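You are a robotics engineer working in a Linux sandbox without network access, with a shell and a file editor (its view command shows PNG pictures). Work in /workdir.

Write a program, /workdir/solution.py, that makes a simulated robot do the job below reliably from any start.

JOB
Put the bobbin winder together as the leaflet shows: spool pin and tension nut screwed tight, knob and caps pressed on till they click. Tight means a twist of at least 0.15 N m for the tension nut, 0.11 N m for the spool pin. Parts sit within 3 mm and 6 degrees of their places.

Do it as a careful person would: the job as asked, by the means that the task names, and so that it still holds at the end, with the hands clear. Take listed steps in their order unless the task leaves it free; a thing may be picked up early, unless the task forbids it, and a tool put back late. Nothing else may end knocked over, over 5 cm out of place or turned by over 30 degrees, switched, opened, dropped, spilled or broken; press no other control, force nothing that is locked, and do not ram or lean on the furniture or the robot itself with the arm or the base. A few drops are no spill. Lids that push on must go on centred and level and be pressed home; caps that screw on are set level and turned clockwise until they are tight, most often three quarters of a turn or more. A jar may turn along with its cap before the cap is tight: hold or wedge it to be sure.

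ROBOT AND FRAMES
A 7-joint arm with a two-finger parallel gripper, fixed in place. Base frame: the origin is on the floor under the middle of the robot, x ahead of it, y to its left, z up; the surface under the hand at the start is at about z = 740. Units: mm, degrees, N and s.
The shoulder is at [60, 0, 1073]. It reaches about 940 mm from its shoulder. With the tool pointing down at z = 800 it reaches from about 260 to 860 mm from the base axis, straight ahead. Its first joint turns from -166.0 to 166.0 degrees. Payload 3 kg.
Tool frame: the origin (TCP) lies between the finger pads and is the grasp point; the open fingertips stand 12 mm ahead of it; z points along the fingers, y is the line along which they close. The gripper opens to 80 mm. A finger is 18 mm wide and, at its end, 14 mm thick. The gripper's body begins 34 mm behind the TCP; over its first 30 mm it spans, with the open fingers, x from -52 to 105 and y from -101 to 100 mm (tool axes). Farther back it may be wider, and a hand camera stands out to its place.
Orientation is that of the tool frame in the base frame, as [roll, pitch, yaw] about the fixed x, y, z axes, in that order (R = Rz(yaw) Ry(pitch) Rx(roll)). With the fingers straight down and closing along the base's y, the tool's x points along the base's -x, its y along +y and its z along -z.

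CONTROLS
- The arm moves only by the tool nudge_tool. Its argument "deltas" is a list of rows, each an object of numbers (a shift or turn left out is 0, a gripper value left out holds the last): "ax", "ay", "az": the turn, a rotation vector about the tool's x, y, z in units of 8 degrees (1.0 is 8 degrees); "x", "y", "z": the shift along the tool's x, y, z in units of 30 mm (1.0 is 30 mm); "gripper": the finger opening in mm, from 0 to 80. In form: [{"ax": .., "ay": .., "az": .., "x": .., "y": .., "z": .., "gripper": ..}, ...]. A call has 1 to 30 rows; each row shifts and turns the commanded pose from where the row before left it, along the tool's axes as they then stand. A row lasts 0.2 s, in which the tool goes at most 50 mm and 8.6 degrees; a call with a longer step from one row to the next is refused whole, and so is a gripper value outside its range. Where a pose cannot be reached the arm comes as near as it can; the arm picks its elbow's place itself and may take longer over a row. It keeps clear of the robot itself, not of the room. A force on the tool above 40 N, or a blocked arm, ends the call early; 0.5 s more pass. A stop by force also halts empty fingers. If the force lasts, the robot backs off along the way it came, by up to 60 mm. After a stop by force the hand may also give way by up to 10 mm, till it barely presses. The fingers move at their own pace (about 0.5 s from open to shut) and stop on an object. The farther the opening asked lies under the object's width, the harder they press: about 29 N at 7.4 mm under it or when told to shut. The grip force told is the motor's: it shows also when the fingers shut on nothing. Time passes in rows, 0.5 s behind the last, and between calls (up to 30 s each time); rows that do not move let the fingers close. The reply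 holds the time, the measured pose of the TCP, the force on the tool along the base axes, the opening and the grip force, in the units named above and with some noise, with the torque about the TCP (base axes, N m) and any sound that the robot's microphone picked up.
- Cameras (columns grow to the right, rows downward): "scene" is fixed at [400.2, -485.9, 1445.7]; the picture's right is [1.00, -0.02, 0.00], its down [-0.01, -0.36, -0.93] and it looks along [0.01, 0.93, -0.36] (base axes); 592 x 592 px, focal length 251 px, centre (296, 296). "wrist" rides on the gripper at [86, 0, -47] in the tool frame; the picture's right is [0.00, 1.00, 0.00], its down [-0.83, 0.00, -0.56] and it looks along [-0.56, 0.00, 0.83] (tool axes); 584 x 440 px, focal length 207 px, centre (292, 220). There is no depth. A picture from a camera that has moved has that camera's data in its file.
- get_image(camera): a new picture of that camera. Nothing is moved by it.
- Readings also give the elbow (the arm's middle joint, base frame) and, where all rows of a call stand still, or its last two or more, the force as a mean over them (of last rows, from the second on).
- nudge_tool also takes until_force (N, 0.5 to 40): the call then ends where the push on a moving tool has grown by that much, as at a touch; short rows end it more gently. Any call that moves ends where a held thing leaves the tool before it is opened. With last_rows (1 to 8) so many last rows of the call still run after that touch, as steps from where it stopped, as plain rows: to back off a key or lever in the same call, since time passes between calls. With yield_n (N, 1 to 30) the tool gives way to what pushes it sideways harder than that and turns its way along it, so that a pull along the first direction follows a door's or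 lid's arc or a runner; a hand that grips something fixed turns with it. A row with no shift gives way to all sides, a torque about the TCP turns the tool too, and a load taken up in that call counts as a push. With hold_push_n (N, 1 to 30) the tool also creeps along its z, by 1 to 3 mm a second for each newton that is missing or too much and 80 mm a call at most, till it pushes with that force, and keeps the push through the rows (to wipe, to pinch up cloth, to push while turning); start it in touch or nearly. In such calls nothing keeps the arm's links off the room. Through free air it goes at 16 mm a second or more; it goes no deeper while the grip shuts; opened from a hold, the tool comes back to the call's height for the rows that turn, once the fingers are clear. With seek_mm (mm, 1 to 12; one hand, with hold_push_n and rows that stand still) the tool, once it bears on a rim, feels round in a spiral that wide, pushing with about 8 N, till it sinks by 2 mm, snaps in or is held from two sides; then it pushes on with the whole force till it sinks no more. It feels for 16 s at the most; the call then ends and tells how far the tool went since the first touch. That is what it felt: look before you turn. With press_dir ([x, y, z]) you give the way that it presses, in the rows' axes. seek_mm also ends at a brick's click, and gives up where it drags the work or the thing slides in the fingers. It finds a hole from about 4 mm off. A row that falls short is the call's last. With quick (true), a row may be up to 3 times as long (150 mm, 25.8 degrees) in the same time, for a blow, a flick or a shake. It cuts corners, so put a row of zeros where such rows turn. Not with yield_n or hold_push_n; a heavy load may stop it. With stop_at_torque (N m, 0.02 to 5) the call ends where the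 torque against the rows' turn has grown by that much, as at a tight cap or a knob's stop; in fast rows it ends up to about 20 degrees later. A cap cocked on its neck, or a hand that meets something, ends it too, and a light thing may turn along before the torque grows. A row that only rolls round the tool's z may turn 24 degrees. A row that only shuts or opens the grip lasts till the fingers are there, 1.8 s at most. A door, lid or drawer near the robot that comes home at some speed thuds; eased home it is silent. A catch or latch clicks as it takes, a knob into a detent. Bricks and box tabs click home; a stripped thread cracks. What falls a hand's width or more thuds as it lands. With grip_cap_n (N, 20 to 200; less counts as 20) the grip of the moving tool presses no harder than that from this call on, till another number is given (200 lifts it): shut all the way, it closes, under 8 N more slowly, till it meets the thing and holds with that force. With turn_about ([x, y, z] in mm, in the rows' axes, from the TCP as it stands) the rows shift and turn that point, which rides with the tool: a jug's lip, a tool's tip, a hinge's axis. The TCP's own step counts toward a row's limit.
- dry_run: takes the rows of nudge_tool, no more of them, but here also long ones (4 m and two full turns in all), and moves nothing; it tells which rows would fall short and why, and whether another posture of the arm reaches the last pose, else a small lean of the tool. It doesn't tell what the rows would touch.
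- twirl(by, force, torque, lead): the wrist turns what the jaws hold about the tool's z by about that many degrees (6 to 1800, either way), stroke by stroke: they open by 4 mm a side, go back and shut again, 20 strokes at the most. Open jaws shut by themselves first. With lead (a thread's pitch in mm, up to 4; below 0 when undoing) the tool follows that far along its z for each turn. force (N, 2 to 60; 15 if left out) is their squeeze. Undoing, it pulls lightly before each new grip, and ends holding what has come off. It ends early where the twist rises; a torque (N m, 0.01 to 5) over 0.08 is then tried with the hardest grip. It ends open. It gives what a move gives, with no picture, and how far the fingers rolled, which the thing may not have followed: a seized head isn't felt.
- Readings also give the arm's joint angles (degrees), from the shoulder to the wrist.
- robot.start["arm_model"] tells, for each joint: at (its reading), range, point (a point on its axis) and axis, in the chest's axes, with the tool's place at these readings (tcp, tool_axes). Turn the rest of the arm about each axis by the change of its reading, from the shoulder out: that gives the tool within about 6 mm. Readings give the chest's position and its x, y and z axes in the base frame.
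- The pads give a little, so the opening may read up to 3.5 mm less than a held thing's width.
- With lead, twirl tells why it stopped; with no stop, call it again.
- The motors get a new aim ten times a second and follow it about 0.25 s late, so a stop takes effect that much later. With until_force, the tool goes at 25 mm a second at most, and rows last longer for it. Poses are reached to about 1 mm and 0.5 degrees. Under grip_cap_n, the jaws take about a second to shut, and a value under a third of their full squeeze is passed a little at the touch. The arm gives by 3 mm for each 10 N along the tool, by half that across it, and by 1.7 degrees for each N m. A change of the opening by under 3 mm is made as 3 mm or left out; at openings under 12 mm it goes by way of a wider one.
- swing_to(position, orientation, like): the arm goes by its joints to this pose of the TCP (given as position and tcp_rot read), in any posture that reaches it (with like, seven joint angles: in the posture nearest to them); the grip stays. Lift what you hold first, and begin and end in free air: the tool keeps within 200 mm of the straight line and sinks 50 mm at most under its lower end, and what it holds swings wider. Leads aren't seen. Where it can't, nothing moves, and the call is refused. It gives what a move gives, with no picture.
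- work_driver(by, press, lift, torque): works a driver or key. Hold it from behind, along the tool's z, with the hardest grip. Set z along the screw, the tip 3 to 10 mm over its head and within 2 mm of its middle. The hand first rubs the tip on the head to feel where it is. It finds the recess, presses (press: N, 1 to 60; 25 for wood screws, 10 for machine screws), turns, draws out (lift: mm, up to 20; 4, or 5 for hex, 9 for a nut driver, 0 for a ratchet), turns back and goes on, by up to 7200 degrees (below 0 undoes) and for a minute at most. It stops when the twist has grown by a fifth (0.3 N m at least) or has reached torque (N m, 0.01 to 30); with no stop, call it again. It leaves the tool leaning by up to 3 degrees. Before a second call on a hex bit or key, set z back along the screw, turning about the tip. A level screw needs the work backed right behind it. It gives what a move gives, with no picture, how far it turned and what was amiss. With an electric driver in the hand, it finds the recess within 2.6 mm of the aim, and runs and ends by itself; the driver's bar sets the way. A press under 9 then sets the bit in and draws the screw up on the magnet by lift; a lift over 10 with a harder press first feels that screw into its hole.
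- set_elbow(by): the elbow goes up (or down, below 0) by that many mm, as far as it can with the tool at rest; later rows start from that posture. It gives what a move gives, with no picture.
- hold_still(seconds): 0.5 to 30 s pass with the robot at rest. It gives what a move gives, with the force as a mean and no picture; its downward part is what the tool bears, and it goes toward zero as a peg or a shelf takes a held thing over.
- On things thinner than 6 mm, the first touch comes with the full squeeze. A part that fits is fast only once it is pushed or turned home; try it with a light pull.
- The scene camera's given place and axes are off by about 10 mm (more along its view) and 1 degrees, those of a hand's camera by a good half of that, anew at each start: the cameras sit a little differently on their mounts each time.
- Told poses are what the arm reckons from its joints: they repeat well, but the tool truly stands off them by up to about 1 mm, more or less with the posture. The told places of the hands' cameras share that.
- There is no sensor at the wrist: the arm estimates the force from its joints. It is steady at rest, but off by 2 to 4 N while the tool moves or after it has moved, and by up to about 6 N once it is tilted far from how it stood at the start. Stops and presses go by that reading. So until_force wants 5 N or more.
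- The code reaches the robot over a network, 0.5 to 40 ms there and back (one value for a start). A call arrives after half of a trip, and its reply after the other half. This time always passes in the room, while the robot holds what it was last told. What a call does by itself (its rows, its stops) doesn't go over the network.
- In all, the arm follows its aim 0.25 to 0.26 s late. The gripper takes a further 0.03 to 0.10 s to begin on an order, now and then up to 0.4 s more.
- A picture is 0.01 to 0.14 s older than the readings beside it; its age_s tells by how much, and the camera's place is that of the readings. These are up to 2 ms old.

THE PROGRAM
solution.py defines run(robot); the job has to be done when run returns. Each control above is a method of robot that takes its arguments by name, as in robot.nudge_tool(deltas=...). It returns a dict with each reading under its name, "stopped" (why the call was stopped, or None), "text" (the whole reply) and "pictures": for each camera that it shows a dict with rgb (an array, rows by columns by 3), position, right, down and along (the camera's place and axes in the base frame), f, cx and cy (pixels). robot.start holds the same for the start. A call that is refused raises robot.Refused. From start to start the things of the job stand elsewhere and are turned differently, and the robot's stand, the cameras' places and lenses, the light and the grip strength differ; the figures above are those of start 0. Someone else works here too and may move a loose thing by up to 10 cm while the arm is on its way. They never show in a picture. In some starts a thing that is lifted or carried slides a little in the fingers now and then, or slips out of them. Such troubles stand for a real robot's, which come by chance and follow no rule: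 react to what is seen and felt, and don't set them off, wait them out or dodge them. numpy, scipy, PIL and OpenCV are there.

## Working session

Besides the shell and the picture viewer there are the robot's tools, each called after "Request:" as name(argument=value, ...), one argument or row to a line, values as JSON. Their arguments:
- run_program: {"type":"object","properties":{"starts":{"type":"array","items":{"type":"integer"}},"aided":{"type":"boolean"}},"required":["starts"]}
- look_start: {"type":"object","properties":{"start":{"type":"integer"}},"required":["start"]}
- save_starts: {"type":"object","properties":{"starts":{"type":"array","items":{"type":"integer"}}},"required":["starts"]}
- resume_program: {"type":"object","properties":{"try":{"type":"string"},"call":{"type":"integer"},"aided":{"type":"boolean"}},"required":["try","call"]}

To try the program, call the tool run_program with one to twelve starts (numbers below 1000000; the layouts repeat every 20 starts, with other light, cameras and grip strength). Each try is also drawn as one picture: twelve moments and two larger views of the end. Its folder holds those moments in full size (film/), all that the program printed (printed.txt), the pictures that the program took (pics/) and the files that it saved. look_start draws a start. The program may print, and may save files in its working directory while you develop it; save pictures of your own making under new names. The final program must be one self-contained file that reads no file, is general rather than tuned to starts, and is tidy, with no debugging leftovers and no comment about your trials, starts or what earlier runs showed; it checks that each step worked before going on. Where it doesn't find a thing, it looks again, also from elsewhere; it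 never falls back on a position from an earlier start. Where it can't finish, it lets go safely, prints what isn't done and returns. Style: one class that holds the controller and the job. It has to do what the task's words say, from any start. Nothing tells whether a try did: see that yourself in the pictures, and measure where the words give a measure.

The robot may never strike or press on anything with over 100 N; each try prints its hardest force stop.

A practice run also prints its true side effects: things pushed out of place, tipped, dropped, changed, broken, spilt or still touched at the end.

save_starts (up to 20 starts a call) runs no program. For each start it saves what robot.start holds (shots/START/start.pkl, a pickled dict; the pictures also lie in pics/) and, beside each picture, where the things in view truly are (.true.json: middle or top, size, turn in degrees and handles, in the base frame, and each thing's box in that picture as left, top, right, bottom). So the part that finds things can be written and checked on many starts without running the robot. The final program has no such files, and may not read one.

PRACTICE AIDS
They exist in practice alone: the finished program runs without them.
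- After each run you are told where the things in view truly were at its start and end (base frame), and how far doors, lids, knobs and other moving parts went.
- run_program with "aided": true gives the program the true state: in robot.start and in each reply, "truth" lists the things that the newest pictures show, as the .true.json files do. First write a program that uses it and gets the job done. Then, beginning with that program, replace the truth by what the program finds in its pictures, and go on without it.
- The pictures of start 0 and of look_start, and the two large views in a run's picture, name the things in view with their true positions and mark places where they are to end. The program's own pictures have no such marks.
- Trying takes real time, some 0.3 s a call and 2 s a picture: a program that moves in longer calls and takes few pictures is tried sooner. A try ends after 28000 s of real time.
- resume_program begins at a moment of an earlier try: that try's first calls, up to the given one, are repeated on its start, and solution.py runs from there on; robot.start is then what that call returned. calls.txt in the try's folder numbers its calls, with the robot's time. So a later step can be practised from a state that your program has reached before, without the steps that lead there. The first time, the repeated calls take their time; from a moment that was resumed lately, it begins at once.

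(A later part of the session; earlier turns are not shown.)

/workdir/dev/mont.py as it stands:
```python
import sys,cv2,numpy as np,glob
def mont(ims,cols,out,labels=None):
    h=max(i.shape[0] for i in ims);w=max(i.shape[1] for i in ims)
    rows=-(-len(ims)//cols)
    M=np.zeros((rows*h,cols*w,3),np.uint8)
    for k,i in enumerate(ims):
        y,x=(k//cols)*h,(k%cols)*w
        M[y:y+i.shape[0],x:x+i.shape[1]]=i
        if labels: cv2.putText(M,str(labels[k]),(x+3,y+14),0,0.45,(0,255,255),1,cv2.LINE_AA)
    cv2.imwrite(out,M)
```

View /workdir/v/a.png

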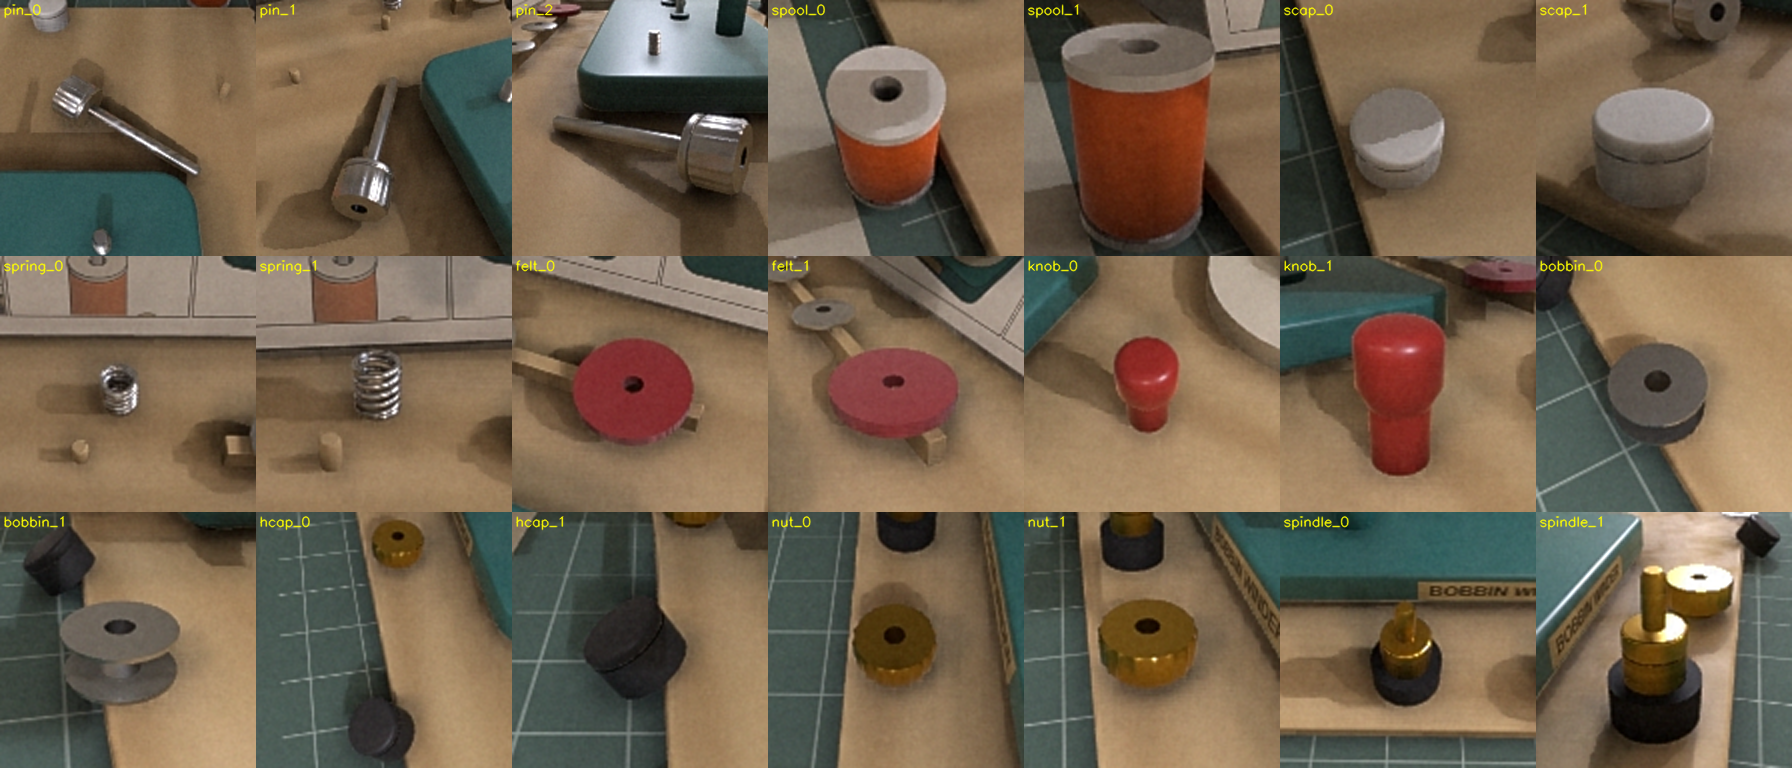

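View /workdir/v/b.png

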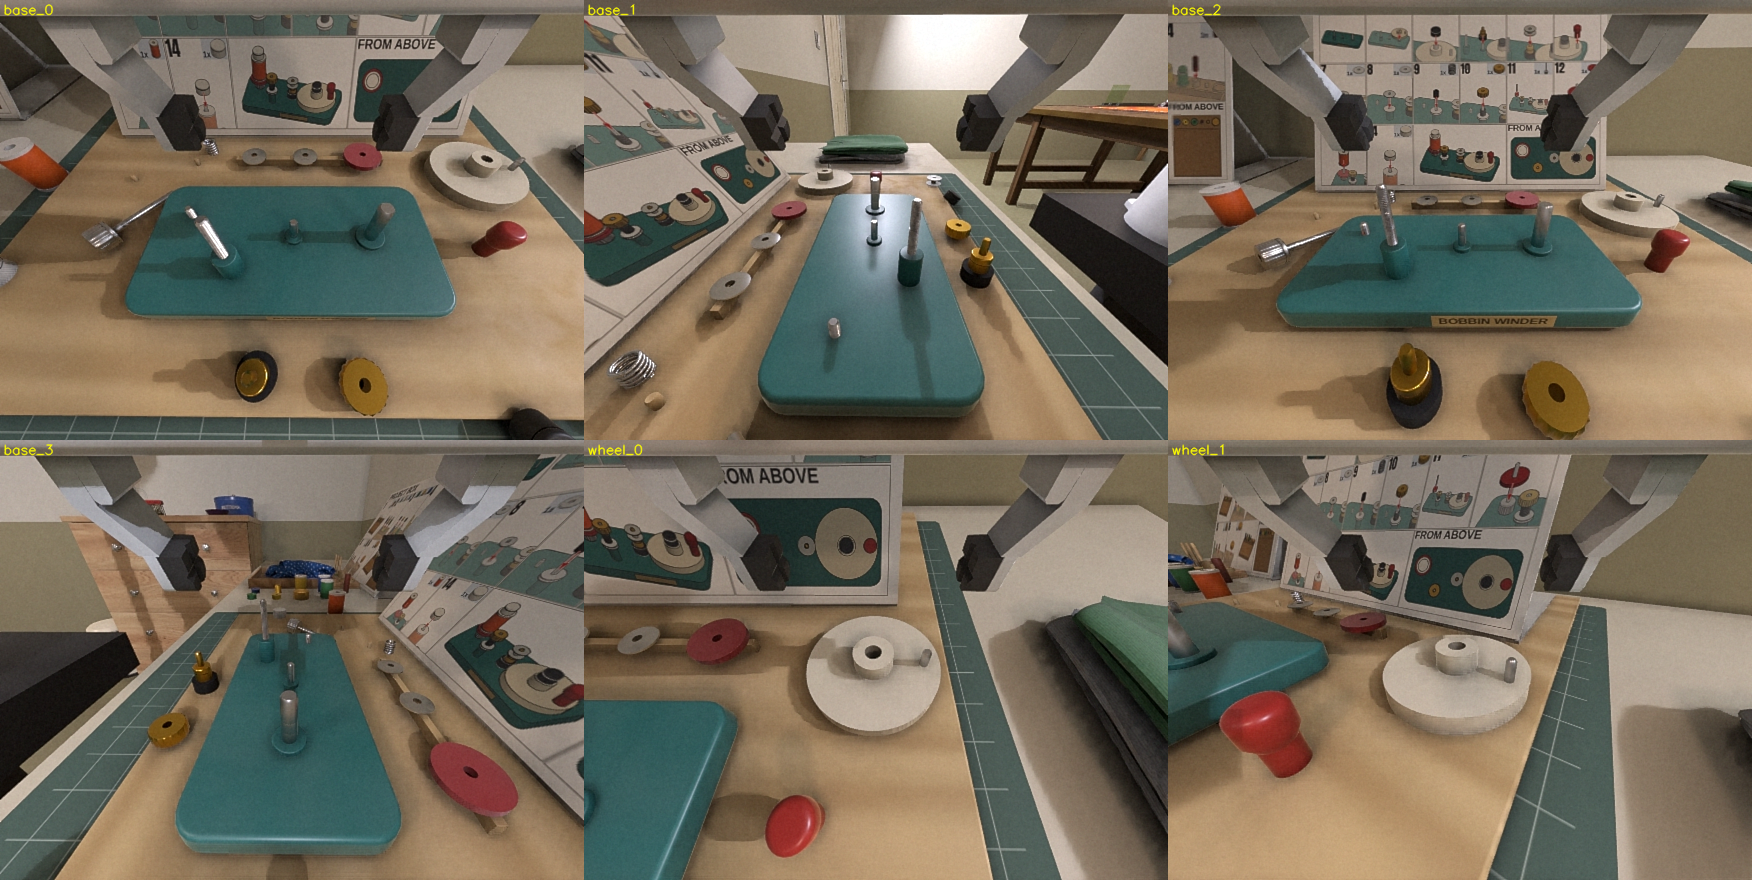

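```bash
cd /workdir; cat > dev/ba0.py <<'E'
import pickle,glob,numpy as np,cv2,sys
from scipy.spatial.transform import Rotation as Rot
from scipy.optimize import least_squares
run=sys.argv[1]
fs=sorted(glob.glob(run+'/*.pkl'))
V=[]
sift=cv2.SIFT_create(contrastThreshold=0.02)
mask=np.full((880,1168),255,np.uint8); mask[580:,:460]=0; mask[580:,720:]=0; mask[820:]=0
for f in fs:
    p=pickle.load(open(f,'rb'))['pic']
    g=cv2.resize(cv2.cvtColor(p['rgb'],cv2.COLOR_RGB2GRAY),None,fx=2,fy=2,interpolation=cv2.INTER_CUBIC)
    k,d=sift.detectAndCompute(g,mask)
    uv=np.array([q.pt for q in k]); uv=(uv+0.5-0.25)/2   # continuous coords, pixel centre at +.5
    A=np.array([p['right'],p['down'],p['along']]).T
    A=Rot.from_matrix(A).as_matrix()
    V.append(dict(n=f.split('/')[-1][:-4],uv=uv,d=d,A=A,c=np.array(p['position'])))
bf=cv2.BFMatcher()
M=[]
def rays(v,uv): 
    r=np.c_[(uv-[292,220])/206.9,np.ones(len(uv))]@v['A'].T
    return r/np.linalg.norm(r,axis=1,keepdims=True)
for i in range(len(V)):
    for j in range(i):
        a,b=V[i],V[j]
        if a['A'][:,2]@b['A'][:,2]<0.5 or not 25<np.linalg.norm(a['c']-b['c'])<300: continue
        m=[x for x,y in bf.knnMatch(a['d'],b['d'],k=2) if x.distance<0.65*y.distance]
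        if len(m)<15: continue
        ua=a['uv'][[x.queryIdx for x in m]];ub=b['uv'][[x.trainIdx for x in m]]
        ra,rb=rays(a,ua),rays(b,ub)
        t=b['c']-a['c']; n=np.cross(t,ra); n/=np.linalg.norm(n,axis=1,keepdims=True)
        ok=abs((n*rb).sum(1))<0.06
        for p,q in zip(ua[ok],ub[ok]): M.append((i,j,*p,*q))
M=np.array(M); print(len(M))
pickle.dump((M,[(v['n'],v['A'],v['c']) for v in V]),open('v/matches.pkl','wb'))
E
cat > dev/ba1.py <<'E'
import pickle,numpy as np
from scipy.spatial.transform import Rotation as Rot
from scipy.optimize import least_squares
np.set_printoptions(precision=4,suppress=True,linewidth=200)
M,V=pickle.load(open('v/matches.pkl','rb'))
I,J=M[:,0].astype(int),M[:,1].astype(int)
A0=np.array([v[1] for v in V]);C0=np.array([v[2] for v in V]);N=len(V)
def res(x,per=None):
    A=A0@Rot.from_rotvec(x[3:6],degrees=True).as_matrix(); C=C0+A0@x[:3]
    if per is not None:
        per=per.reshape(N,6); C=C+per[:,:3]; A=Rot.from_rotvec(per[:,3:],degrees=True).as_matrix()@A
    f=206.9+x[6]
    def rays(I,uv):
        q=(uv-[292+x[8],220+x[9]])/f; r2=(q**2).sum(1,keepdims=True); q=q*(1+x[7]*r2*0.01)
        r=np.c_[q,np.ones(len(q))]
        return np.einsum('nij,nj->ni',A[I],r)
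    ra,rb=rays(I,M[:,2:4]),rays(J,M[:,4:6])
    t=C[J]-C[I]
    la=np.einsum('nji,nj->ni',A[I],np.cross(t,rb)); lb=np.einsum('nji,nj->ni',A[J],np.cross(t,ra))
    e=(np.cross(t,ra)*rb).sum(1)
    return f*e/np.sqrt((la[:,:2]**2).sum(1)+(lb[:,:2]**2).sum(1))
for n in(6,7,8,10):
    x=np.zeros(n)
    for sc in(3,0.5):
        x=least_squares(lambda x:res(np.r_[x,np.zeros(10-n)]),x,loss='cauchy',f_scale=sc).x
    r=res(np.r_[x,np.zeros(10-n)]); print(n,x,np.median(abs(r)))
x0=np.r_[x,np.zeros(6*N)]
w=np.tile([1/.5]*3+[1/.1]*3,N)*0.3
s=least_squares(lambda x:np.r_[res(x[:10],x[10:]),x[10:]*w],x0,loss='soft_l1',f_scale=0.3,max_nfev=15)
print(s.x[:10],np.median(abs(res(s.x[:10],s.x[10:]))))
print(s.x[10:].reshape(N,6).std(0))
for v,p in list(zip(V,s.x[10:].reshape(N,6)))[:22]: print(v[0],np.round(p,2))
E
time python3 dev/ba0.py runs/004_start16; time python3 dev/ba1.py
```

```text
6526
6 [-2.5854  1.8062  0.7968  0.2545  0.4481 -0.306 ] 0.4127763240763265
7 [-2.6097  1.6131  0.2303  0.1983  0.4537 -0.3105  0.7527] 0.4095580779168233
8 [-2.5981  1.626   0.0081  0.2039  0.4499 -0.3109  0.7144 -0.1497] 0.40722939512614764
10 [-2.4302  1.6029  0.0037  0.1768  0.492  -0.3366  0.8109 -0.109   0.3782  0.1631] 0.4044423523740257
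[-1.8033  1.8665 -0.5985  0.0066  0.286  -0.1902  2.3357 -1.092   0.5865  0.6784] 0.3240839062736032
[1.878  0.9932 1.6573 0.486  0.61   0.5469]
base_0 [-0.66 -1.16  1.55  0.27  0.19  0.22]
base_1 [ 0.28  1.14 -0.2   0.12 -0.25  0.05]
base_2 [ 0.13  0.08  0.66 -0.09  0.15  0.14]
base_3 [ 5.63 -1.06  1.42  0.15  1.06  0.63]
bobbin_0 [ 1.99  0.04  0.22  2.39  1.   -0.05]
bobbin_1 [-1.25 -0.43  1.65  0.02 -0.32 -1.11]
cal_00 [-0.37  0.22  0.65 -0.04  0.16  0.07]
cal_01 [-0.37  0.63  1.19  0.03  0.09  0.04]
cal_02 [-1.99 -0.05 -0.2   0.09 -0.5   0.16]
cal_03 [-1.32  0.75 -0.43 -0.05 -0.53  0.16]
cal_04 [ 1.69  0.36  2.64  0.18  0.4  -0.11]
cal_05 [ 3.38  0.35  2.28  0.08  0.87 -0.21]
cal_06 [ 0.11 -0.2   0.98 -0.    0.1   0.16]
cal_07 [-0.71  0.07  1.   -0.17  0.03  0.02]
cal_08 [-3.35 -1.2  -1.04  0.1  -0.72  0.04]
cal_09 [ 1.11 -0.54 -0.18  0.15  0.15  0.25]
cal_10 [-4.25 -1.85  0.06  0.21 -1.37  0.29]
cal_11 [-4.19 -0.2   1.41  0.04 -1.26  0.33]
cal_12 [-1.88 -0.22  0.29 -0.09 -0.33  0.01]
discs_0 [-0.17 -0.18 -0.1  -0.03  0.07  0.05]
felt_0 [-2.27  0.78 -0.78 -0.07 -0.36 -0.13]
felt_1 [ 0.44  0.77 -1.43  0.16 -0.38  0.39]
real	0m54.178s
user	1m36.376s
sys	0m1.656s

real	0m16.512s
user	0m21.813s
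sys	0m0.551s
```

```bash
cd /workdir; cat > dev/cal1.py <<'E'
import pickle,glob,numpy as np,cv2,sys
from scipy.spatial.transform import Rotation as Rot
from scipy.optimize import least_squares
np.set_printoptions(precision=3,suppress=True,linewidth=200)
run='runs/004_start16'
fs=sorted(glob.glob(run+'/*.pkl'))
V=[]
for f in fs:
    p=pickle.load(open(f,'rb'))['pic']
    g=cv2.cvtColor(p['rgb'],cv2.COLOR_RGB2GRAY).astype(np.float32)
    A=Rot.from_matrix(np.array([p['right'],p['down'],p['along']]).T).as_matrix()
    V.append(dict(n=f.split('/')[-1][:-4],g=np.log(g+10),A=A,c=np.array(p['position'])))
mask=np.ones((440,584),np.float32); mask[285:,:230]=0; mask[285:,360:]=0; mask[410:]=0
N=len(V);A0=np.array([v['A'] for v in V]);C0=np.array([v['c'] for v in V])
def cams(x,per=None):
    A=A0@Rot.from_rotvec(x[3:6],degrees=True).as_matrix(); C=C0+A0@x[:3]
    if per is not None:
        per=per.reshape(N,6); C=C+per[:,:3]; A=Rot.from_rotvec(per[:,3:],degrees=True).as_matrix()@A
    return A,C
def plane(x):
    R=Rot.from_euler('yz',[-54+x[6],x[7]],degrees=True).as_matrix()
    return np.array([592,45,752.])+R[:,2]*x[8],R
S=1.0
X,Y=np.meshgrid(np.arange(5,320,S),np.arange(-200,200,S))
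x=np.r_[-2.5,1.8,0.8,.25,.45,-.3,0,0,0,0,0,0,0]
def rays(x,A,uv):
    f=206.9+x[9]
    q=(uv-[291.5+x[11],219.5+x[12]])/f; r2=(q**2).sum(1,keepdims=True); q=q*(1+x[10]*r2*0.01)
    return np.einsum('nij,nj->ni',A,np.c_[q,np.ones(len(q))])
for it in range(3):
    A,C=cams(x); o,R=plane(x)
    P=o+X[...,None]*R[:,0]+Y[...,None]*R[:,1]
    Ws=[];Ms=[];UV=[];SC=[]
    for i,v in enumerate(V):
        q=(P-C[i])@A[i]; z=np.maximum(q[...,2],1)
        u=(206.9*q[...,0]/z+291.5).astype(np.float32);w=(206.9*q[...,1]/z+219.5).astype(np.float32)
        W=cv2.remap(v['g'],u,w,cv2.INTER_CUBIC); m=cv2.remap(mask,u,w,cv2.INTER_NEAREST)*(q[...,2]>20)
        J=np.stack([np.stack(np.gradient(u),-1),np.stack(np.gradient(w),-1)],-1)
        d=abs(J[...,0,0]*J[...,1,1]-J[...,0,1]*J[...,1,0])/np.maximum(np.sqrt((J**2).sum((-1,-2))),1e-6)
        m=m*(d>0.4)
        W=cv2.GaussianBlur(W,(0,0),1.0); W=W-cv2.GaussianBlur(W,(0,0),5)
        Ws.append(np.clip(128+W*200,0,255).astype(np.uint8));Ms.append(cv2.erode(m.astype(np.uint8),np.ones((25,25)),borderValue=0));UV.append(np.dstack([u,w]));SC.append(d)
    obs=[]
    order=np.argsort([-m.sum() for m in Ms])
    done=np.zeros_like(Ms[0]);k=0
    for r in order[:4]:
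        pts=cv2.goodFeaturesToTrack(Ws[r],200,0.05,14,mask=Ms[r]*(1-done),blockSize=9)
        done|=Ms[r]
        if pts is None: continue
        for i in range(N):
            p2,st,er=cv2.calcOpticalFlowPyrLK(Ws[r],Ws[i],pts,None,winSize=(21,21),maxLevel=2 if it==0 else 0)
            for j,(a,b) in enumerate(zip(pts[:,0],p2[:,0])):
                if st[j] and 0<=b[0]<X.shape[1]-1 and 0<=b[1]<X.shape[0]-1 and Ms[i][int(b[1]),int(b[0])]:
                    c=cv2.matchTemplate(cv2.getRectSubPix(Ws[r],(21,21),tuple(a)),cv2.getRectSubPix(Ws[i],(21,21),tuple(b)),cv2.TM_CCOEFF_NORMED)[0,0]
                    if c>0.88:
                        uv=[cv2.getRectSubPix(np.ascontiguousarray(UV[i][...,t]),(1,1),tuple(b))[0,0] for t in(0,1)]
                        obs.append((k+j,i,*uv,min(SC[i][int(b[1]),int(b[0])],1.0)))
        k+=len(pts)
    obs=np.array(obs);K=obs[:,0].astype(int);I=obs[:,1].astype(int);wt=obs[:,4]
    def res(x,per=None):
        A,C=cams(x,per);o,R=plane(x)
        r=rays(x,A[I],obs[:,2:4]); t=((o-C[I])@R[:,2])/(r@R[:,2])
        Q=(C[I]+t[:,None]*r-o)@R[:,:2]
        m=np.stack([np.bincount(K,Q[:,a]*wt**2) for a in(0,1)],1)/np.maximum(np.bincount(K,wt**2),1e-9)[:,None]
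        return ((Q-m[K])*wt[:,None]).ravel()
    x[:9]=least_squares(lambda y:res(np.r_[y,0,0,0,0]),x[:9],loss='soft_l1',f_scale=0.3).x
    print(len(obs),x,np.median(abs(res(x))),res(x).std())
np.save('v/mount16.npy',x)
for n in(10,11,13):
    y=least_squares(lambda y:res(np.r_[y,np.zeros(13-n)]),x[:n],loss='soft_l1',f_scale=0.3).x; r=res(np.r_[y,np.zeros(13-n)])
    print(y,np.median(abs(r)),r.std())
w=np.tile([1/.4]*3+[1/.05]*3,N)*0.2
for n in (9,11):
  s=least_squares(lambda y:np.r_[res(np.r_[y[:n],np.zeros(13-n)],y[n:]),y[n:]*w],np.r_[x[:n],np.zeros(6*N)],loss='soft_l1',f_scale=0.3,max_nfev=12)
  r=s.fun[:-6*N]; print(s.x[:n],np.median(abs(r)),r.std())
for i,(v,p) in enumerate(zip(V,s.x[n:].reshape(N,6))):
    if (I==i).sum()>25: print(v['n'],(I==i).sum(),np.round(p,2))
E
time python3 dev/cal1.py
```

```text
/workdir/dev/cal1.py:44: RuntimeWarning: overflow encountered in scalar negative
  order=np.argsort([-m.sum() for m in Ms])
Traceback (most recent call last):
  File "/workdir/dev/cal1.py", line 59, in <module>
    obs=np.array(obs);K=obs[:,0].astype(int);I=obs[:,1].astype(int);wt=obs[:,4]
                        ~~~^^^^^
IndexError: too many indices for array: array is 1-dimensional, but 2 were indexed

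real	0m1.562s
user	0m1.501s
sys	0m0.257s
```

```bash
cd /workdir; sed -i 's/np.argsort(\[-m.sum() for m in Ms\])/np.argsort([-int(m.sum()) for m in Ms])/' dev/cal1.py; time python3 dev/cal1.py
```

```text
324 [-2.436  2.023  0.531  0.28   0.435 -0.255 -5.838  0.029 -0.025  0.     0.     0.     0.   ] 0.10331524024115811 0.8775268988199633
371 [-2.705  1.953  0.551  0.282  0.463 -0.219 -6.019  0.05  -0.282  0.     0.     0.     0.   ] 0.08983129132975513 0.27337811496251524
361 [-2.693  1.96   0.477  0.282  0.461 -0.219 -6.056  0.036 -0.338  0.     0.     0.     0.   ] 0.08984524678349587 0.27294658707014124
[-2.705  1.776 -0.112  0.223  0.46  -0.215 -6.044  0.022 -0.321  0.695] 0.0947269012599446 0.2705374250659707
[-2.706  1.776 -0.106  0.223  0.46  -0.215 -6.043  0.021 -0.321  0.695  0.004] 0.09480079631528689 0.270527549187715
[-2.66   1.758 -0.115  0.258  0.47  -0.22  -6.062  0.018 -0.34   0.618 -0.016  0.084 -0.171] 0.09314881263294675 0.27040405530535455
[-2.634  2.017  0.456  0.288  0.447 -0.251 -6.136  0.079 -0.371] 0.03002213224209564 0.22286893474010863
[-2.654  1.991  0.571  0.28   0.453 -0.251 -6.116  0.07  -0.362  0.022  0.089] 0.03098351666025819 0.22264020429814124
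base_2 48 [ 0.04  0.09 -0.   -0.01 -0.    0.01]
cal_00 29 [-0.29 -0.2  -0.28 -0.02  0.04 -0.  ]
cal_06 30 [ 0.21  0.04  0.17  0.02 -0.02 -0.01]
wheel_1 26 [-0.04 -0.02 -0.03 -0.    0.    0.  ]
real	0m4.295s
user	0m5.912s
sys	0m0.352s
```

```bash
cd /workdir; cat > dev/met.py <<'E'
import pickle,glob,numpy as np,cv2,sys
from types import SimpleNamespace as NS
from scipy.spatial.transform import Rotation as Rot
from scipy.optimize import least_squares
from scipy.ndimage import map_coordinates
from mont import mont
np.set_printoptions(precision=2,suppress=True,linewidth=200)
def unit(v): return v/np.linalg.norm(v,axis=-1,keepdims=True)
def load(f,x):
    p=pickle.load(open(f,'rb'))['pic']
    A=Rot.from_matrix(np.array([p['right'],p['down'],p['along']]).T).as_matrix()
    return NS(n=f.split('/')[-1][:-4],rgb=p['rgb'],eye=np.array(p['position'])+A@x[:3],A=A@Rot.from_rotvec(x[3:6],degrees=True).as_matrix())
def proj(v,P):
    q=(P-v.eye)@v.A
    return 206.9*q[...,:2]/q[...,2:]+[291.5,219.5]
def tele(v,t,half,n=400,up=np.array([0,0,1.])):
    "virtual tele view at t; returns image and projector"
    z=unit(t-v.eye); x=unit(np.cross(z,up)); y=np.cross(z,x); d=np.linalg.norm(t-v.eye)
    g=(np.arange(n)-(n-1)/2)*2*half/n
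    P=t+g[None,:,None]*x+g[:,None,None]*y
    uv=proj(v,P).astype(np.float32)
    im=cv2.remap(v.rgb[...,::-1],uv[...,0],uv[...,1],cv2.INTER_CUBIC)
    def pr(Q):
        q=(Q-v.eye)@np.array([x,y,z]).T
        return q[...,:2]/q[...,2:]*d*n/2/half+(n-1)/2
    return im,pr
def samples(prof,pos,ax,eye,step=1.0):
    "prof rows (r,h); returns index i, fraction t, direction u (3), kind"
    c=eye-pos;H=c@ax;e1=c-H*ax;D=np.linalg.norm(e1);e1/=D;e2=np.cross(ax,e1)
    d=np.diff(prof,axis=0);L=np.hypot(*d.T);n=np.c_[d[:,1],-d[:,0]]/L[:,None]
    out=[]
    for i in range(1,len(prof)-1):
        r,h=prof[i]; ph=np.linspace(-np.pi,np.pi,max(int(2*np.pi*r/step),8),endpoint=False)
        fa,fb=[m[0]*(D*np.cos(ph)-r)+m[1]*(H-h)>0 for m in n[i-1:i+1]]
        convex=d[i-1,0]*d[i,1]-d[i-1,1]*d[i,0]>0
        sil=(fa!=fb)&convex; cr=fa&fb&(n[i-1]@n[i]<0.6)
        out+=[(i,0,p,0) for p in ph[sil]]+[(i,0,p,1) for p in ph[cr]]
    for i in range(len(d)):
        if n[i,0]<1e-3: continue
        co=(prof[i,0]-n[i,1]*(H-prof[i,1])/n[i,0])/D
        if abs(co)<1:
            k=max(int(L[i]/step),1)
            out+=[(i,(j+.5)/k,s*np.arccos(co),2) for j in range(k) for s in(-1,1)]
    out=np.array(out);I=out[:,0].astype(int);t=out[:,1];ph=out[:,2];kind=out[:,3]
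    rh=prof[I]+t[:,None]*d[I]
    Q=np.c_[rh[:,0]*np.cos(ph),rh[:,0]*np.sin(ph),rh[:,1]]
    ray=unit(np.array([D,0,H])-Q); S=Q[:,None]+ray[:,None]*np.arange(0.5,60,0.5)[:,None]
    up=d[:,1]>0
    hh=np.c_[prof[:-1,1][up],prof[1:,1][up]-1e-6].ravel();rr=np.c_[prof[:-1,0][up],prof[1:,0][up]].ravel()
    ok=~(np.hypot(S[...,0],S[...,1])<np.interp(S[...,2],hh,rr,left=0,right=0)-0.15).any(1)
    U=np.cos(ph)[:,None]*e1+np.sin(ph)[:,None]*e2
    T=np.where((kind==2)[:,None],U*d[I,:1]+ax*d[I,1:],np.cross(ax,U))
    return I[ok],t[ok],U[ok],unit(T[ok]),kind[ok]
def pts(prof,pos,ax,I,t,U):
    rh=prof[I]+t[:,None]*(prof[I+1]-prof[I])
    U=unit(U-(U@ax)[:,None]*ax)
    return pos+rh[:,:1]*U+rh[:,1:]*ax
def edges(v,P,T,W):
    uv=proj(v,P);t=unit(proj(v,P+0.01*T)-uv);nn=np.c_[t[:,1],-t[:,0]]
    s=np.arange(-W,W+.01,0.25)
    g=(uv[:,None]+nn[:,None]*s[:,None]).astype(np.float32)
    im=v.rgb.astype(np.float32)
    def at(o): return sum(cv2.remap(im,(g[...,0]+o*nn[:,:1]+k*t[:,:1]).astype(np.float32),(g[...,1]+o*nn[:,1:]+k*t[:,1:]).astype(np.float32),cv2.INTER_CUBIC) for k in(-1,0,1))/3
    e=np.linalg.norm(at(.6)-at(-.6),axis=-1)
    ew=e*np.exp(-s**2/(2*(W*.8)**2))
    pk=np.zeros_like(e,bool);pk[:,1:-1]=(e[:,1:-1]>=e[:,:-2])&(e[:,1:-1]>e[:,2:])
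    k=np.clip((ew*pk).argmax(1),1,len(s)-2);a=np.arange(len(k))
    l,m,r=e[a,k-1],e[a,k],e[a,k+1]
    off=s[k]+0.25*np.clip(0.5*(l-r)/np.minimum(l-2*m+r,-1e-6),-1,1)
    return uv+nn*off[:,None],nn,np.clip((m-6)/20,0,1)*pk[a,k]
def fit(views,fprof,q0,pos,ax=(0,0,1),freez=False,freeax=False,Ws=(4,3,2,2,1.5,1.5),prior=0.5):
    pos=np.array(pos,float);ax=unit(np.array(ax,float));q0=np.array(q0,float);q=q0.copy()
    for it,W in enumerate(Ws):
        D=[]
        for v in views:
            I,t,U,T,kind=samples(fprof(*q),pos,ax,v.eye,0.7)
            D.append((v,I,t,U,*edges(v,pts(fprof(*q),pos,ax,I,t,U),T,W)))
        def un(x): return pos+x[:3]*[1,1,freez],unit(ax+x[3:6]*0.05*freeax),q+x[6:]
        def res(x):
            p,a,qq=un(x)
            return np.concatenate([((proj(v,pts(fprof(*qq),p,a,I,t,U))-uv)*nn).sum(1)*w for v,I,t,U,uv,nn,w in D]+[(qq-q0)*(prior if it>1 else 20),x[:6]*.01])
        s=least_squares(res,np.zeros(6+len(q)),loss='cauchy',f_scale=W/4)
        pos,ax,q=un(s.x)
    return pos,ax,q
def overlay(v,prof,pos,ax,half,n=360):
    im,pr=tele(v,pos+ax*prof[:,1].max()/2,half,n)
    I,t,U,T,kind=samples(prof,pos,ax,v.eye,half/16)
    for p,k in zip(pr(pts(prof,pos,ax,I,t,U)),kind): cv2.circle(im,(int(p[0]*16),int(p[1]*16)),10,(0,255,0) if k!=1 else (255,255,0),-1,cv2.LINE_AA,4)
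    return im
E
cat > dev/met1.py <<'E'
from met import *
x=np.load('v/mount16.npy')
V={v.n:v for v in [load(f,x) for f in glob.glob('runs/004_start16/*.pkl')]}
A=lambda *a:np.array(a,float)
J={
'wheel':(lambda R,h,r,H,b:A((0,0),(R,0),(R,h),(r,h),(r,H),(b,H),(0,H-5)),[45,12,12,26,5.3],(525,-145,748),['wheel_0','wheel_1','knob_0','knob_1','felt_0'],52),
'spindle':(lambda R,h,r,h2,r2,H:A((0,0),(R,0),(R,h),(r,h),(r,h2),(r2,h2),(r2,H-.7),(r2-.7,H),(0,H)),[12,12,8,26,3,40],(355,64,748),['spindle_1','spindle_0','base_2','nut_1'],26),
'bobbin':(lambda R,t,r,H,b:A((0,0),(R,0),(R,t),(r,t),(r,H-t),(R,H-t),(R,H),(b,H),(0,H-5)),[12.5,1.2,4.5,11,3.3],(340,-154,748),['bobbin_1','bobbin_0','knob_0'],17),
'felt':(lambda R,H,b:A((0,0),(R,0),(R,H),(b,H),(0,H-5)),[20,5,3.3],(544,-31,758),['felt_1','felt_0','discs_0','wheel_0'],25),
'disc':(lambda R,H,b:A((0,0),(R,0),(R,H),(b,H),(0,H-5)),[13,3,3.3],(545,85,758),['spring_1','discs_0','spring_0','base_1'],18),
'spool':(lambda R,t,r,H,b:A((0,0),(R,0),(R,t),(r,t),(r,H-t),(R,H-t),(R,H),(b,H),(0,H-5)),[16,2.5,15,45,4],(526,309,740),['spool_1','spool_0','scap_0','pin_0'],32),
'knob':(lambda r,h1,R,h2,H,c:A((0,0),(r,0),(r,h1),(R,h2),(R,H-c),(R-.29*c,H-.29*c),(R-c,H),(0,H)),[6.5,14,9.5,20,33,4],(440,-115,748),['knob_1','knob_0','wheel_1','base_2'],22),
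'nut':(lambda R,h,H,b:A((0,h),(R,h),(R,H),(b,H),(0,H-5)),[12.5,3,14,3.2],(351,3,748),['nut_1','nut_0','base_2','spindle_1'],18),
'scap':(lambda R,H,c:A((0,0),(R,0),(R,H-c),(R-.29*c,H-.29*c),(R-c,H),(0,H)),[12,14,1.5],(416,275,748),['scap_1','scap_0','pin_0'],17),
'spring':(lambda R,H:A((0,0),(R,0),(R,H),(0,H)),[6.5,15],(566,138,748),['spring_1','spring_0','base_1','discs_0'],14),
}
ims=[];lab=[]
for k,(f,q,pos,vs,half) in J.items():
    vs=[V[n] for n in vs]
    p,a,q=fit(vs,f,q,pos)
    print(k,p,q)
    for v in vs[:1]+vs[2:3] if k in('wheel',) else vs[:2]: ims.append(overlay(v,f(*q),p,a,half)); lab.append(k+' '+v.n)
mont(ims,5,'v/a.png',lab)
E
PYTHONPATH=dev python3 dev/met1.py
```

```text
Traceback (most recent call last):
  File "/workdir/dev/met1.py", line 1, in <module>
    from met import *
  File "/workdir/dev/met.py", line 1, in <module>
    import pickle,glob,numpy as np,cv2,sys
ModuleNotFoundError: No module named 'cv2'
```

View /workdir/v/a.png

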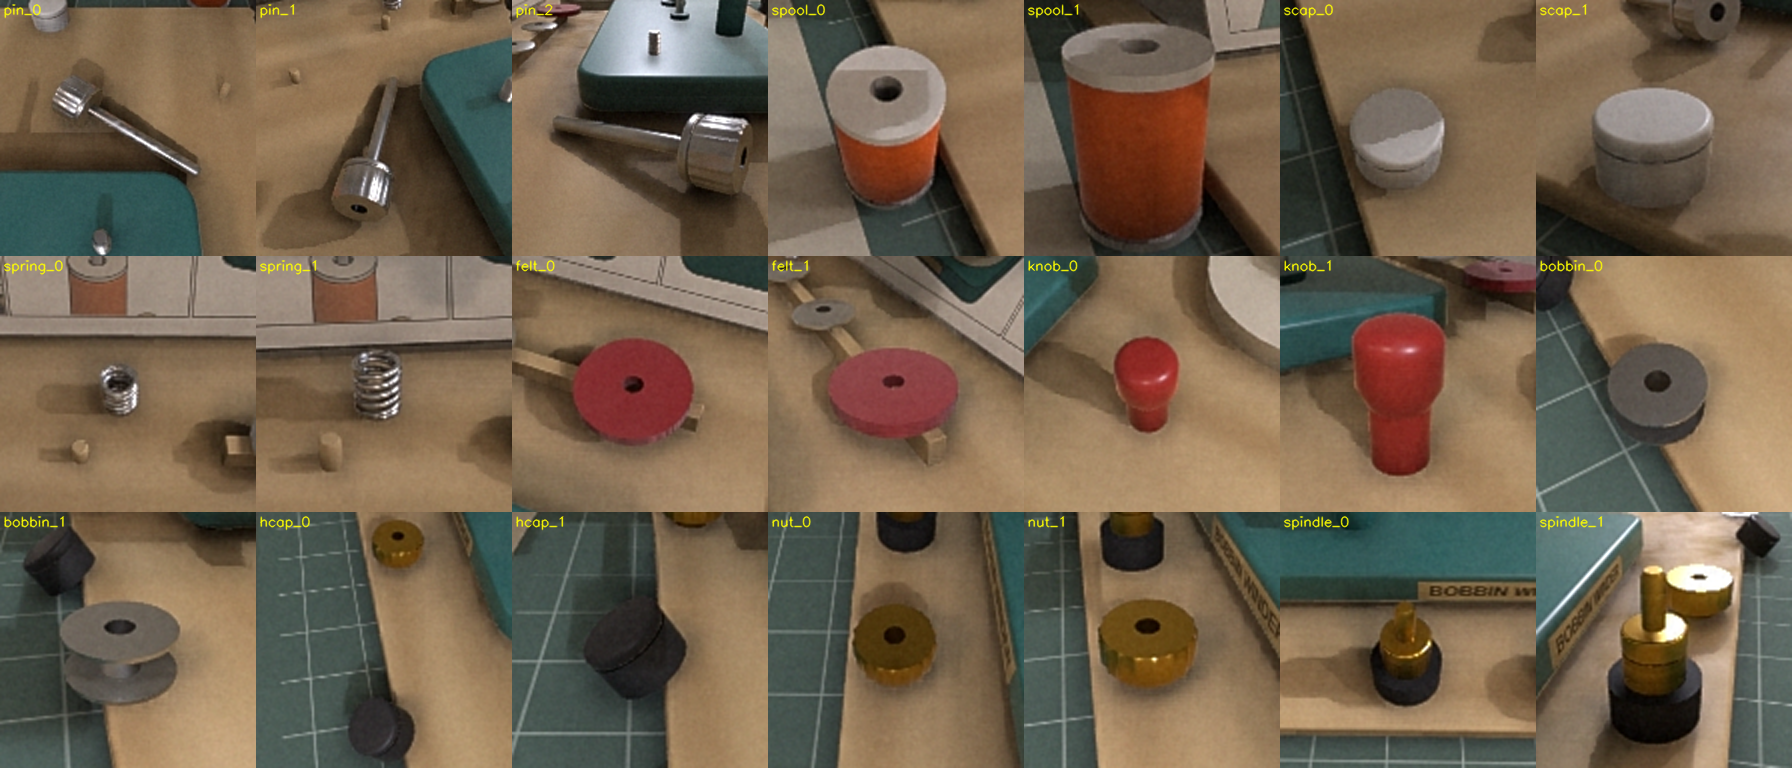

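```bash
cd /workdir; python3 dev/met1.py && cp v/a.png v/m1.png
```

```text
wheel [ 525.8  -143.94  748.  ] [45.19 11.15 13.03 24.13  5.12]
spindle [355.2   64.79 748.  ] [12.02 11.2   7.85 24.73  2.95 38.16]
bobbin [ 340.58 -153.    748.  ] [12.69  0.01  4.39 10.23  3.3 ]
felt [544.76 -29.83 758.  ] [20.05  4.29  3.26]
disc [545.69  85.85 758.  ] [13.01  1.56  2.86]
spool [525.97 310.24 740.  ] [16.06  3.15 15.53 44.46  4.44]
knob [ 440.37 -114.28  748.  ] [ 6.82 14.58  9.2  18.91 32.25  2.85]
nut [351.3    3.92 748.  ] [12.22  3.39 13.03  3.19]
scap [415.82 276.39 748.  ] [12.04 13.29  1.73]
spring [566.36 138.56 748.  ] [ 5.23 14.51]
```

View /workdir/v/m1.png

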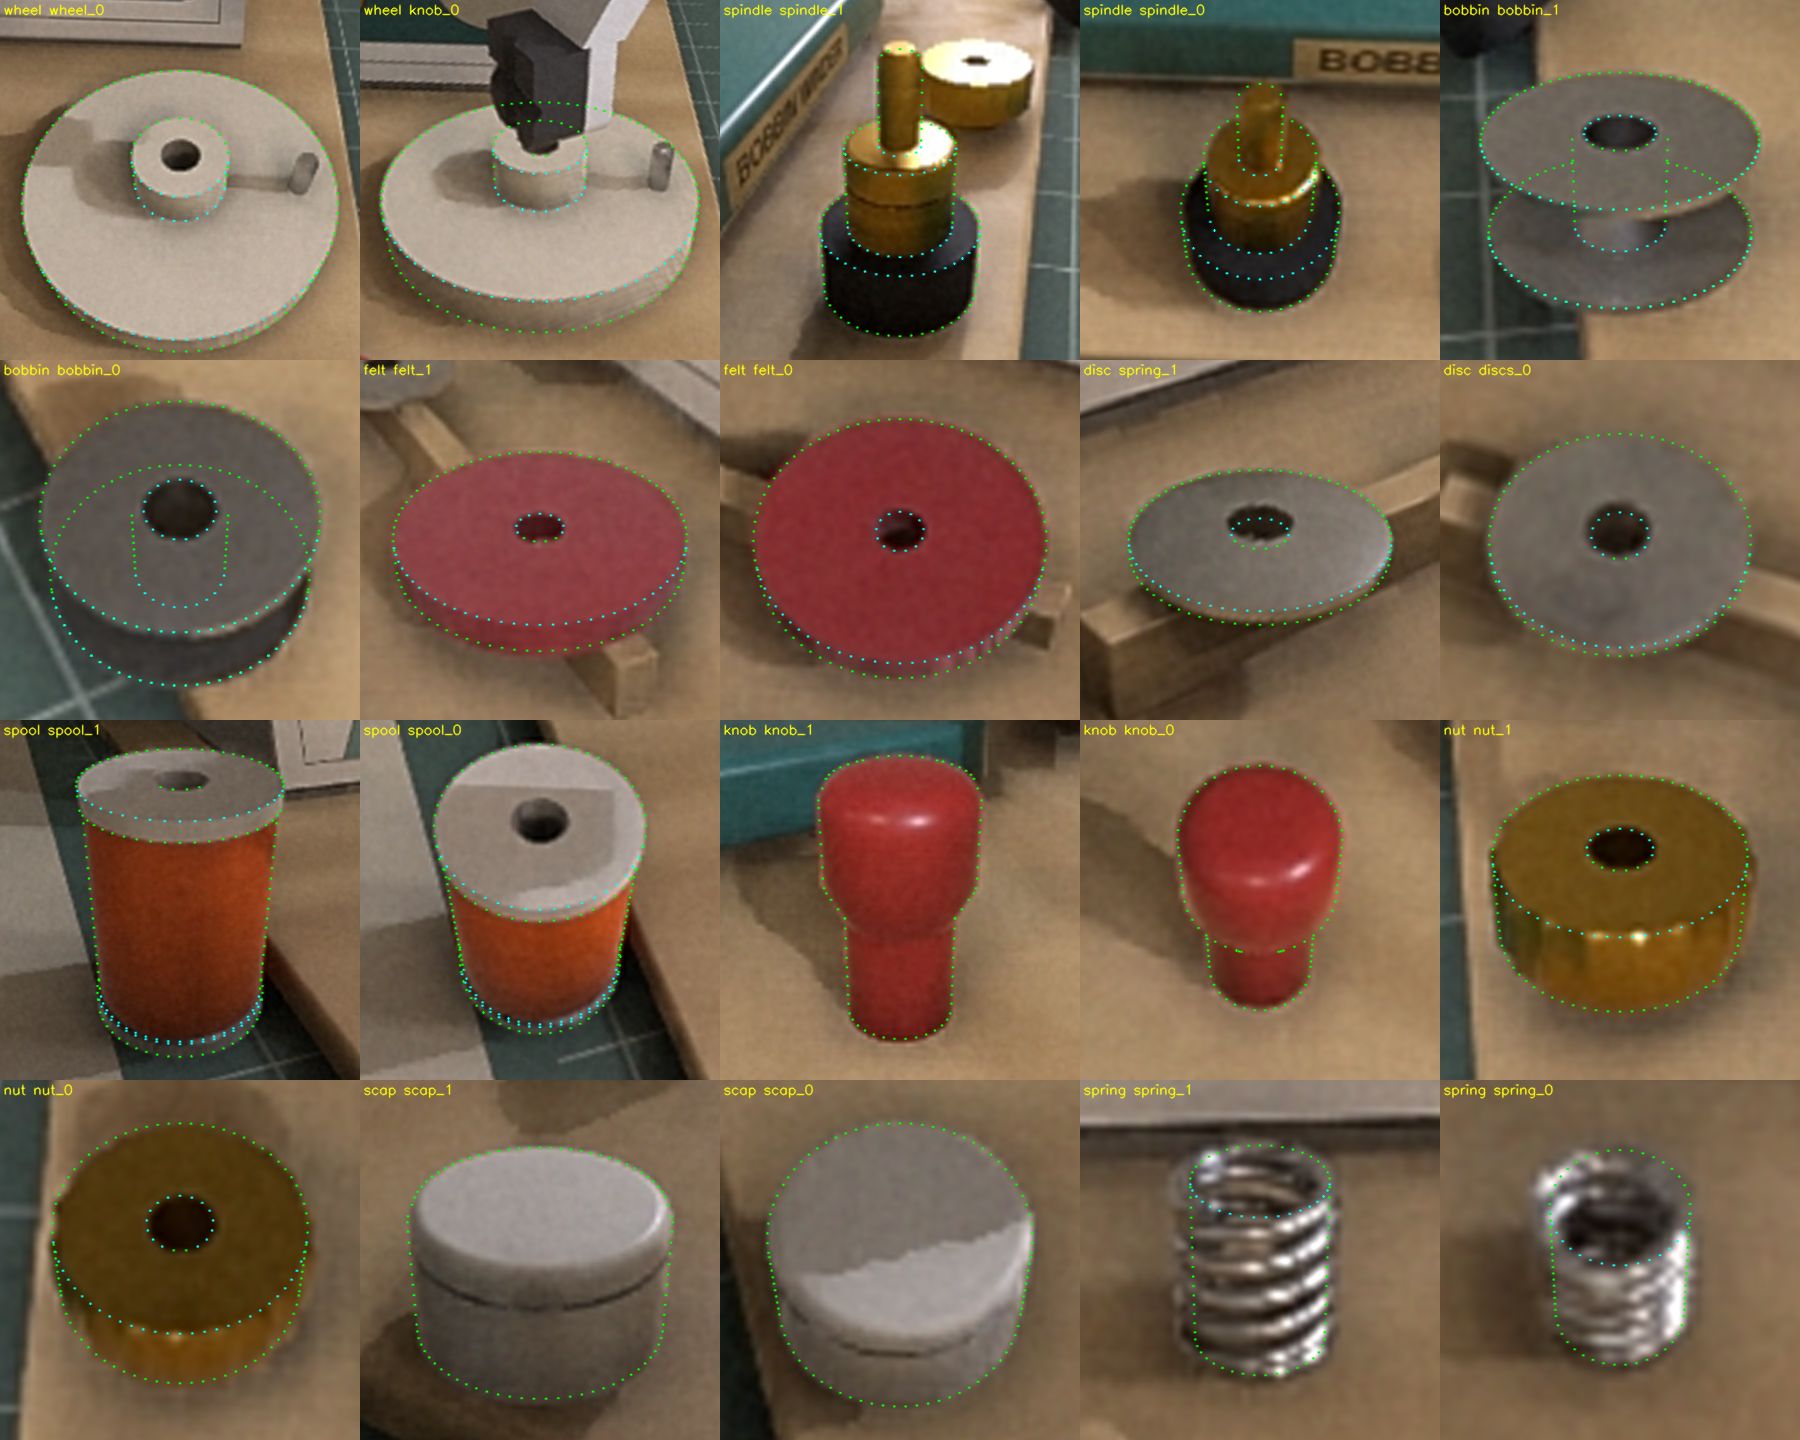

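```bash
cd /workdir; cat > dev/met2.py <<'E'
from met import *
x=np.load('v/mount16.npy')
V={v.n:v for v in [load(f,x) for f in glob.glob('runs/004_start16/*.pkl')]}
A=lambda *a:np.array(a,float)
post=lambda R,h,r,H,c:A((0,0),(R,0),(R,h),(r,h),(r,H-c),(r-c,H),(0,H))
B=['base_2','base_1','base_3','base_0']
Z=765.2
J={
'axle':(post,[9,2,5,35,1],(440,-10,Z),B+['felt_0','discs_0'],26),
'spin':(post,[6,2,3,18,1],(440,47,Z),B+['discs_0','spindle_0'],16),
'tens':(post,[8,20,3,64,1],(415,92,Z),B+['spindle_0'],40),
'stud':(lambda r,H,c:A((0,0),(r,0),(r,H-c),(r-c,H),(0,H)),[3,12,1],(462,128,Z),['pin_2','base_1','base_2','pin_0','base_0'],14),
}
ims=[];lab=[]
for k,(f,q,pos,vs,half) in J.items():
    vs=[V[n] for n in vs]
    p,a,q=fit(vs,f,q,pos,Ws=(8,6,4,3,2,2,1.5,1.5))
    print(k,p,q)
    for v in vs[:3]: ims.append(overlay(v,f(*q),p,a,half,300)); lab.append(k+' '+v.n)
mont(ims,6,'v/m1.png',lab)
# ortho of board
def ortho(v,z,x0,x1,y0,y1,s):
    X,Y=np.meshgrid(np.arange(x1,x0,-s),np.arange(y1,y0,-s),indexing='ij')
    uv=proj(v,np.dstack([X,Y,X*0+z])).astype(np.float32)
    im=cv2.remap(v.rgb[...,::-1],uv[...,0],uv[...,1],cv2.INTER_CUBIC)
    for t in range(int(x0//50*50+50),x1,50): cv2.putText(im,'-%d'%t,(0,int((x1-t)/s)+4),0,.4,(0,255,255),1)
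    for t in range(int(y0//50*50+50),y1,50): cv2.putText(im,'|%d'%t,(int((y1-t)/s)-2,10),0,.4,(0,255,255),1)
    return im
cv2.imwrite('v/m2.png',np.hstack([ortho(V['cal_00'],747.2,270,720,-280,400,.75),ortho(V['cal_05'],747.2,270,720,-280,400,.75)]))
E
python3 dev/met2.py
```

```text
axle [440.48 -14.19 765.2 ] [10.76  5.7   4.91 36.68  0.63]
spin [440.89  43.24 765.2 ] [ 5.56  1.38  2.71 18.77  1.01]
tens [416.94  90.59 765.2 ] [ 6.16 21.96  2.05 62.95  0.53]
stud [460.69 125.37 765.2 ] [ 1.68 11.92  0.94]
```

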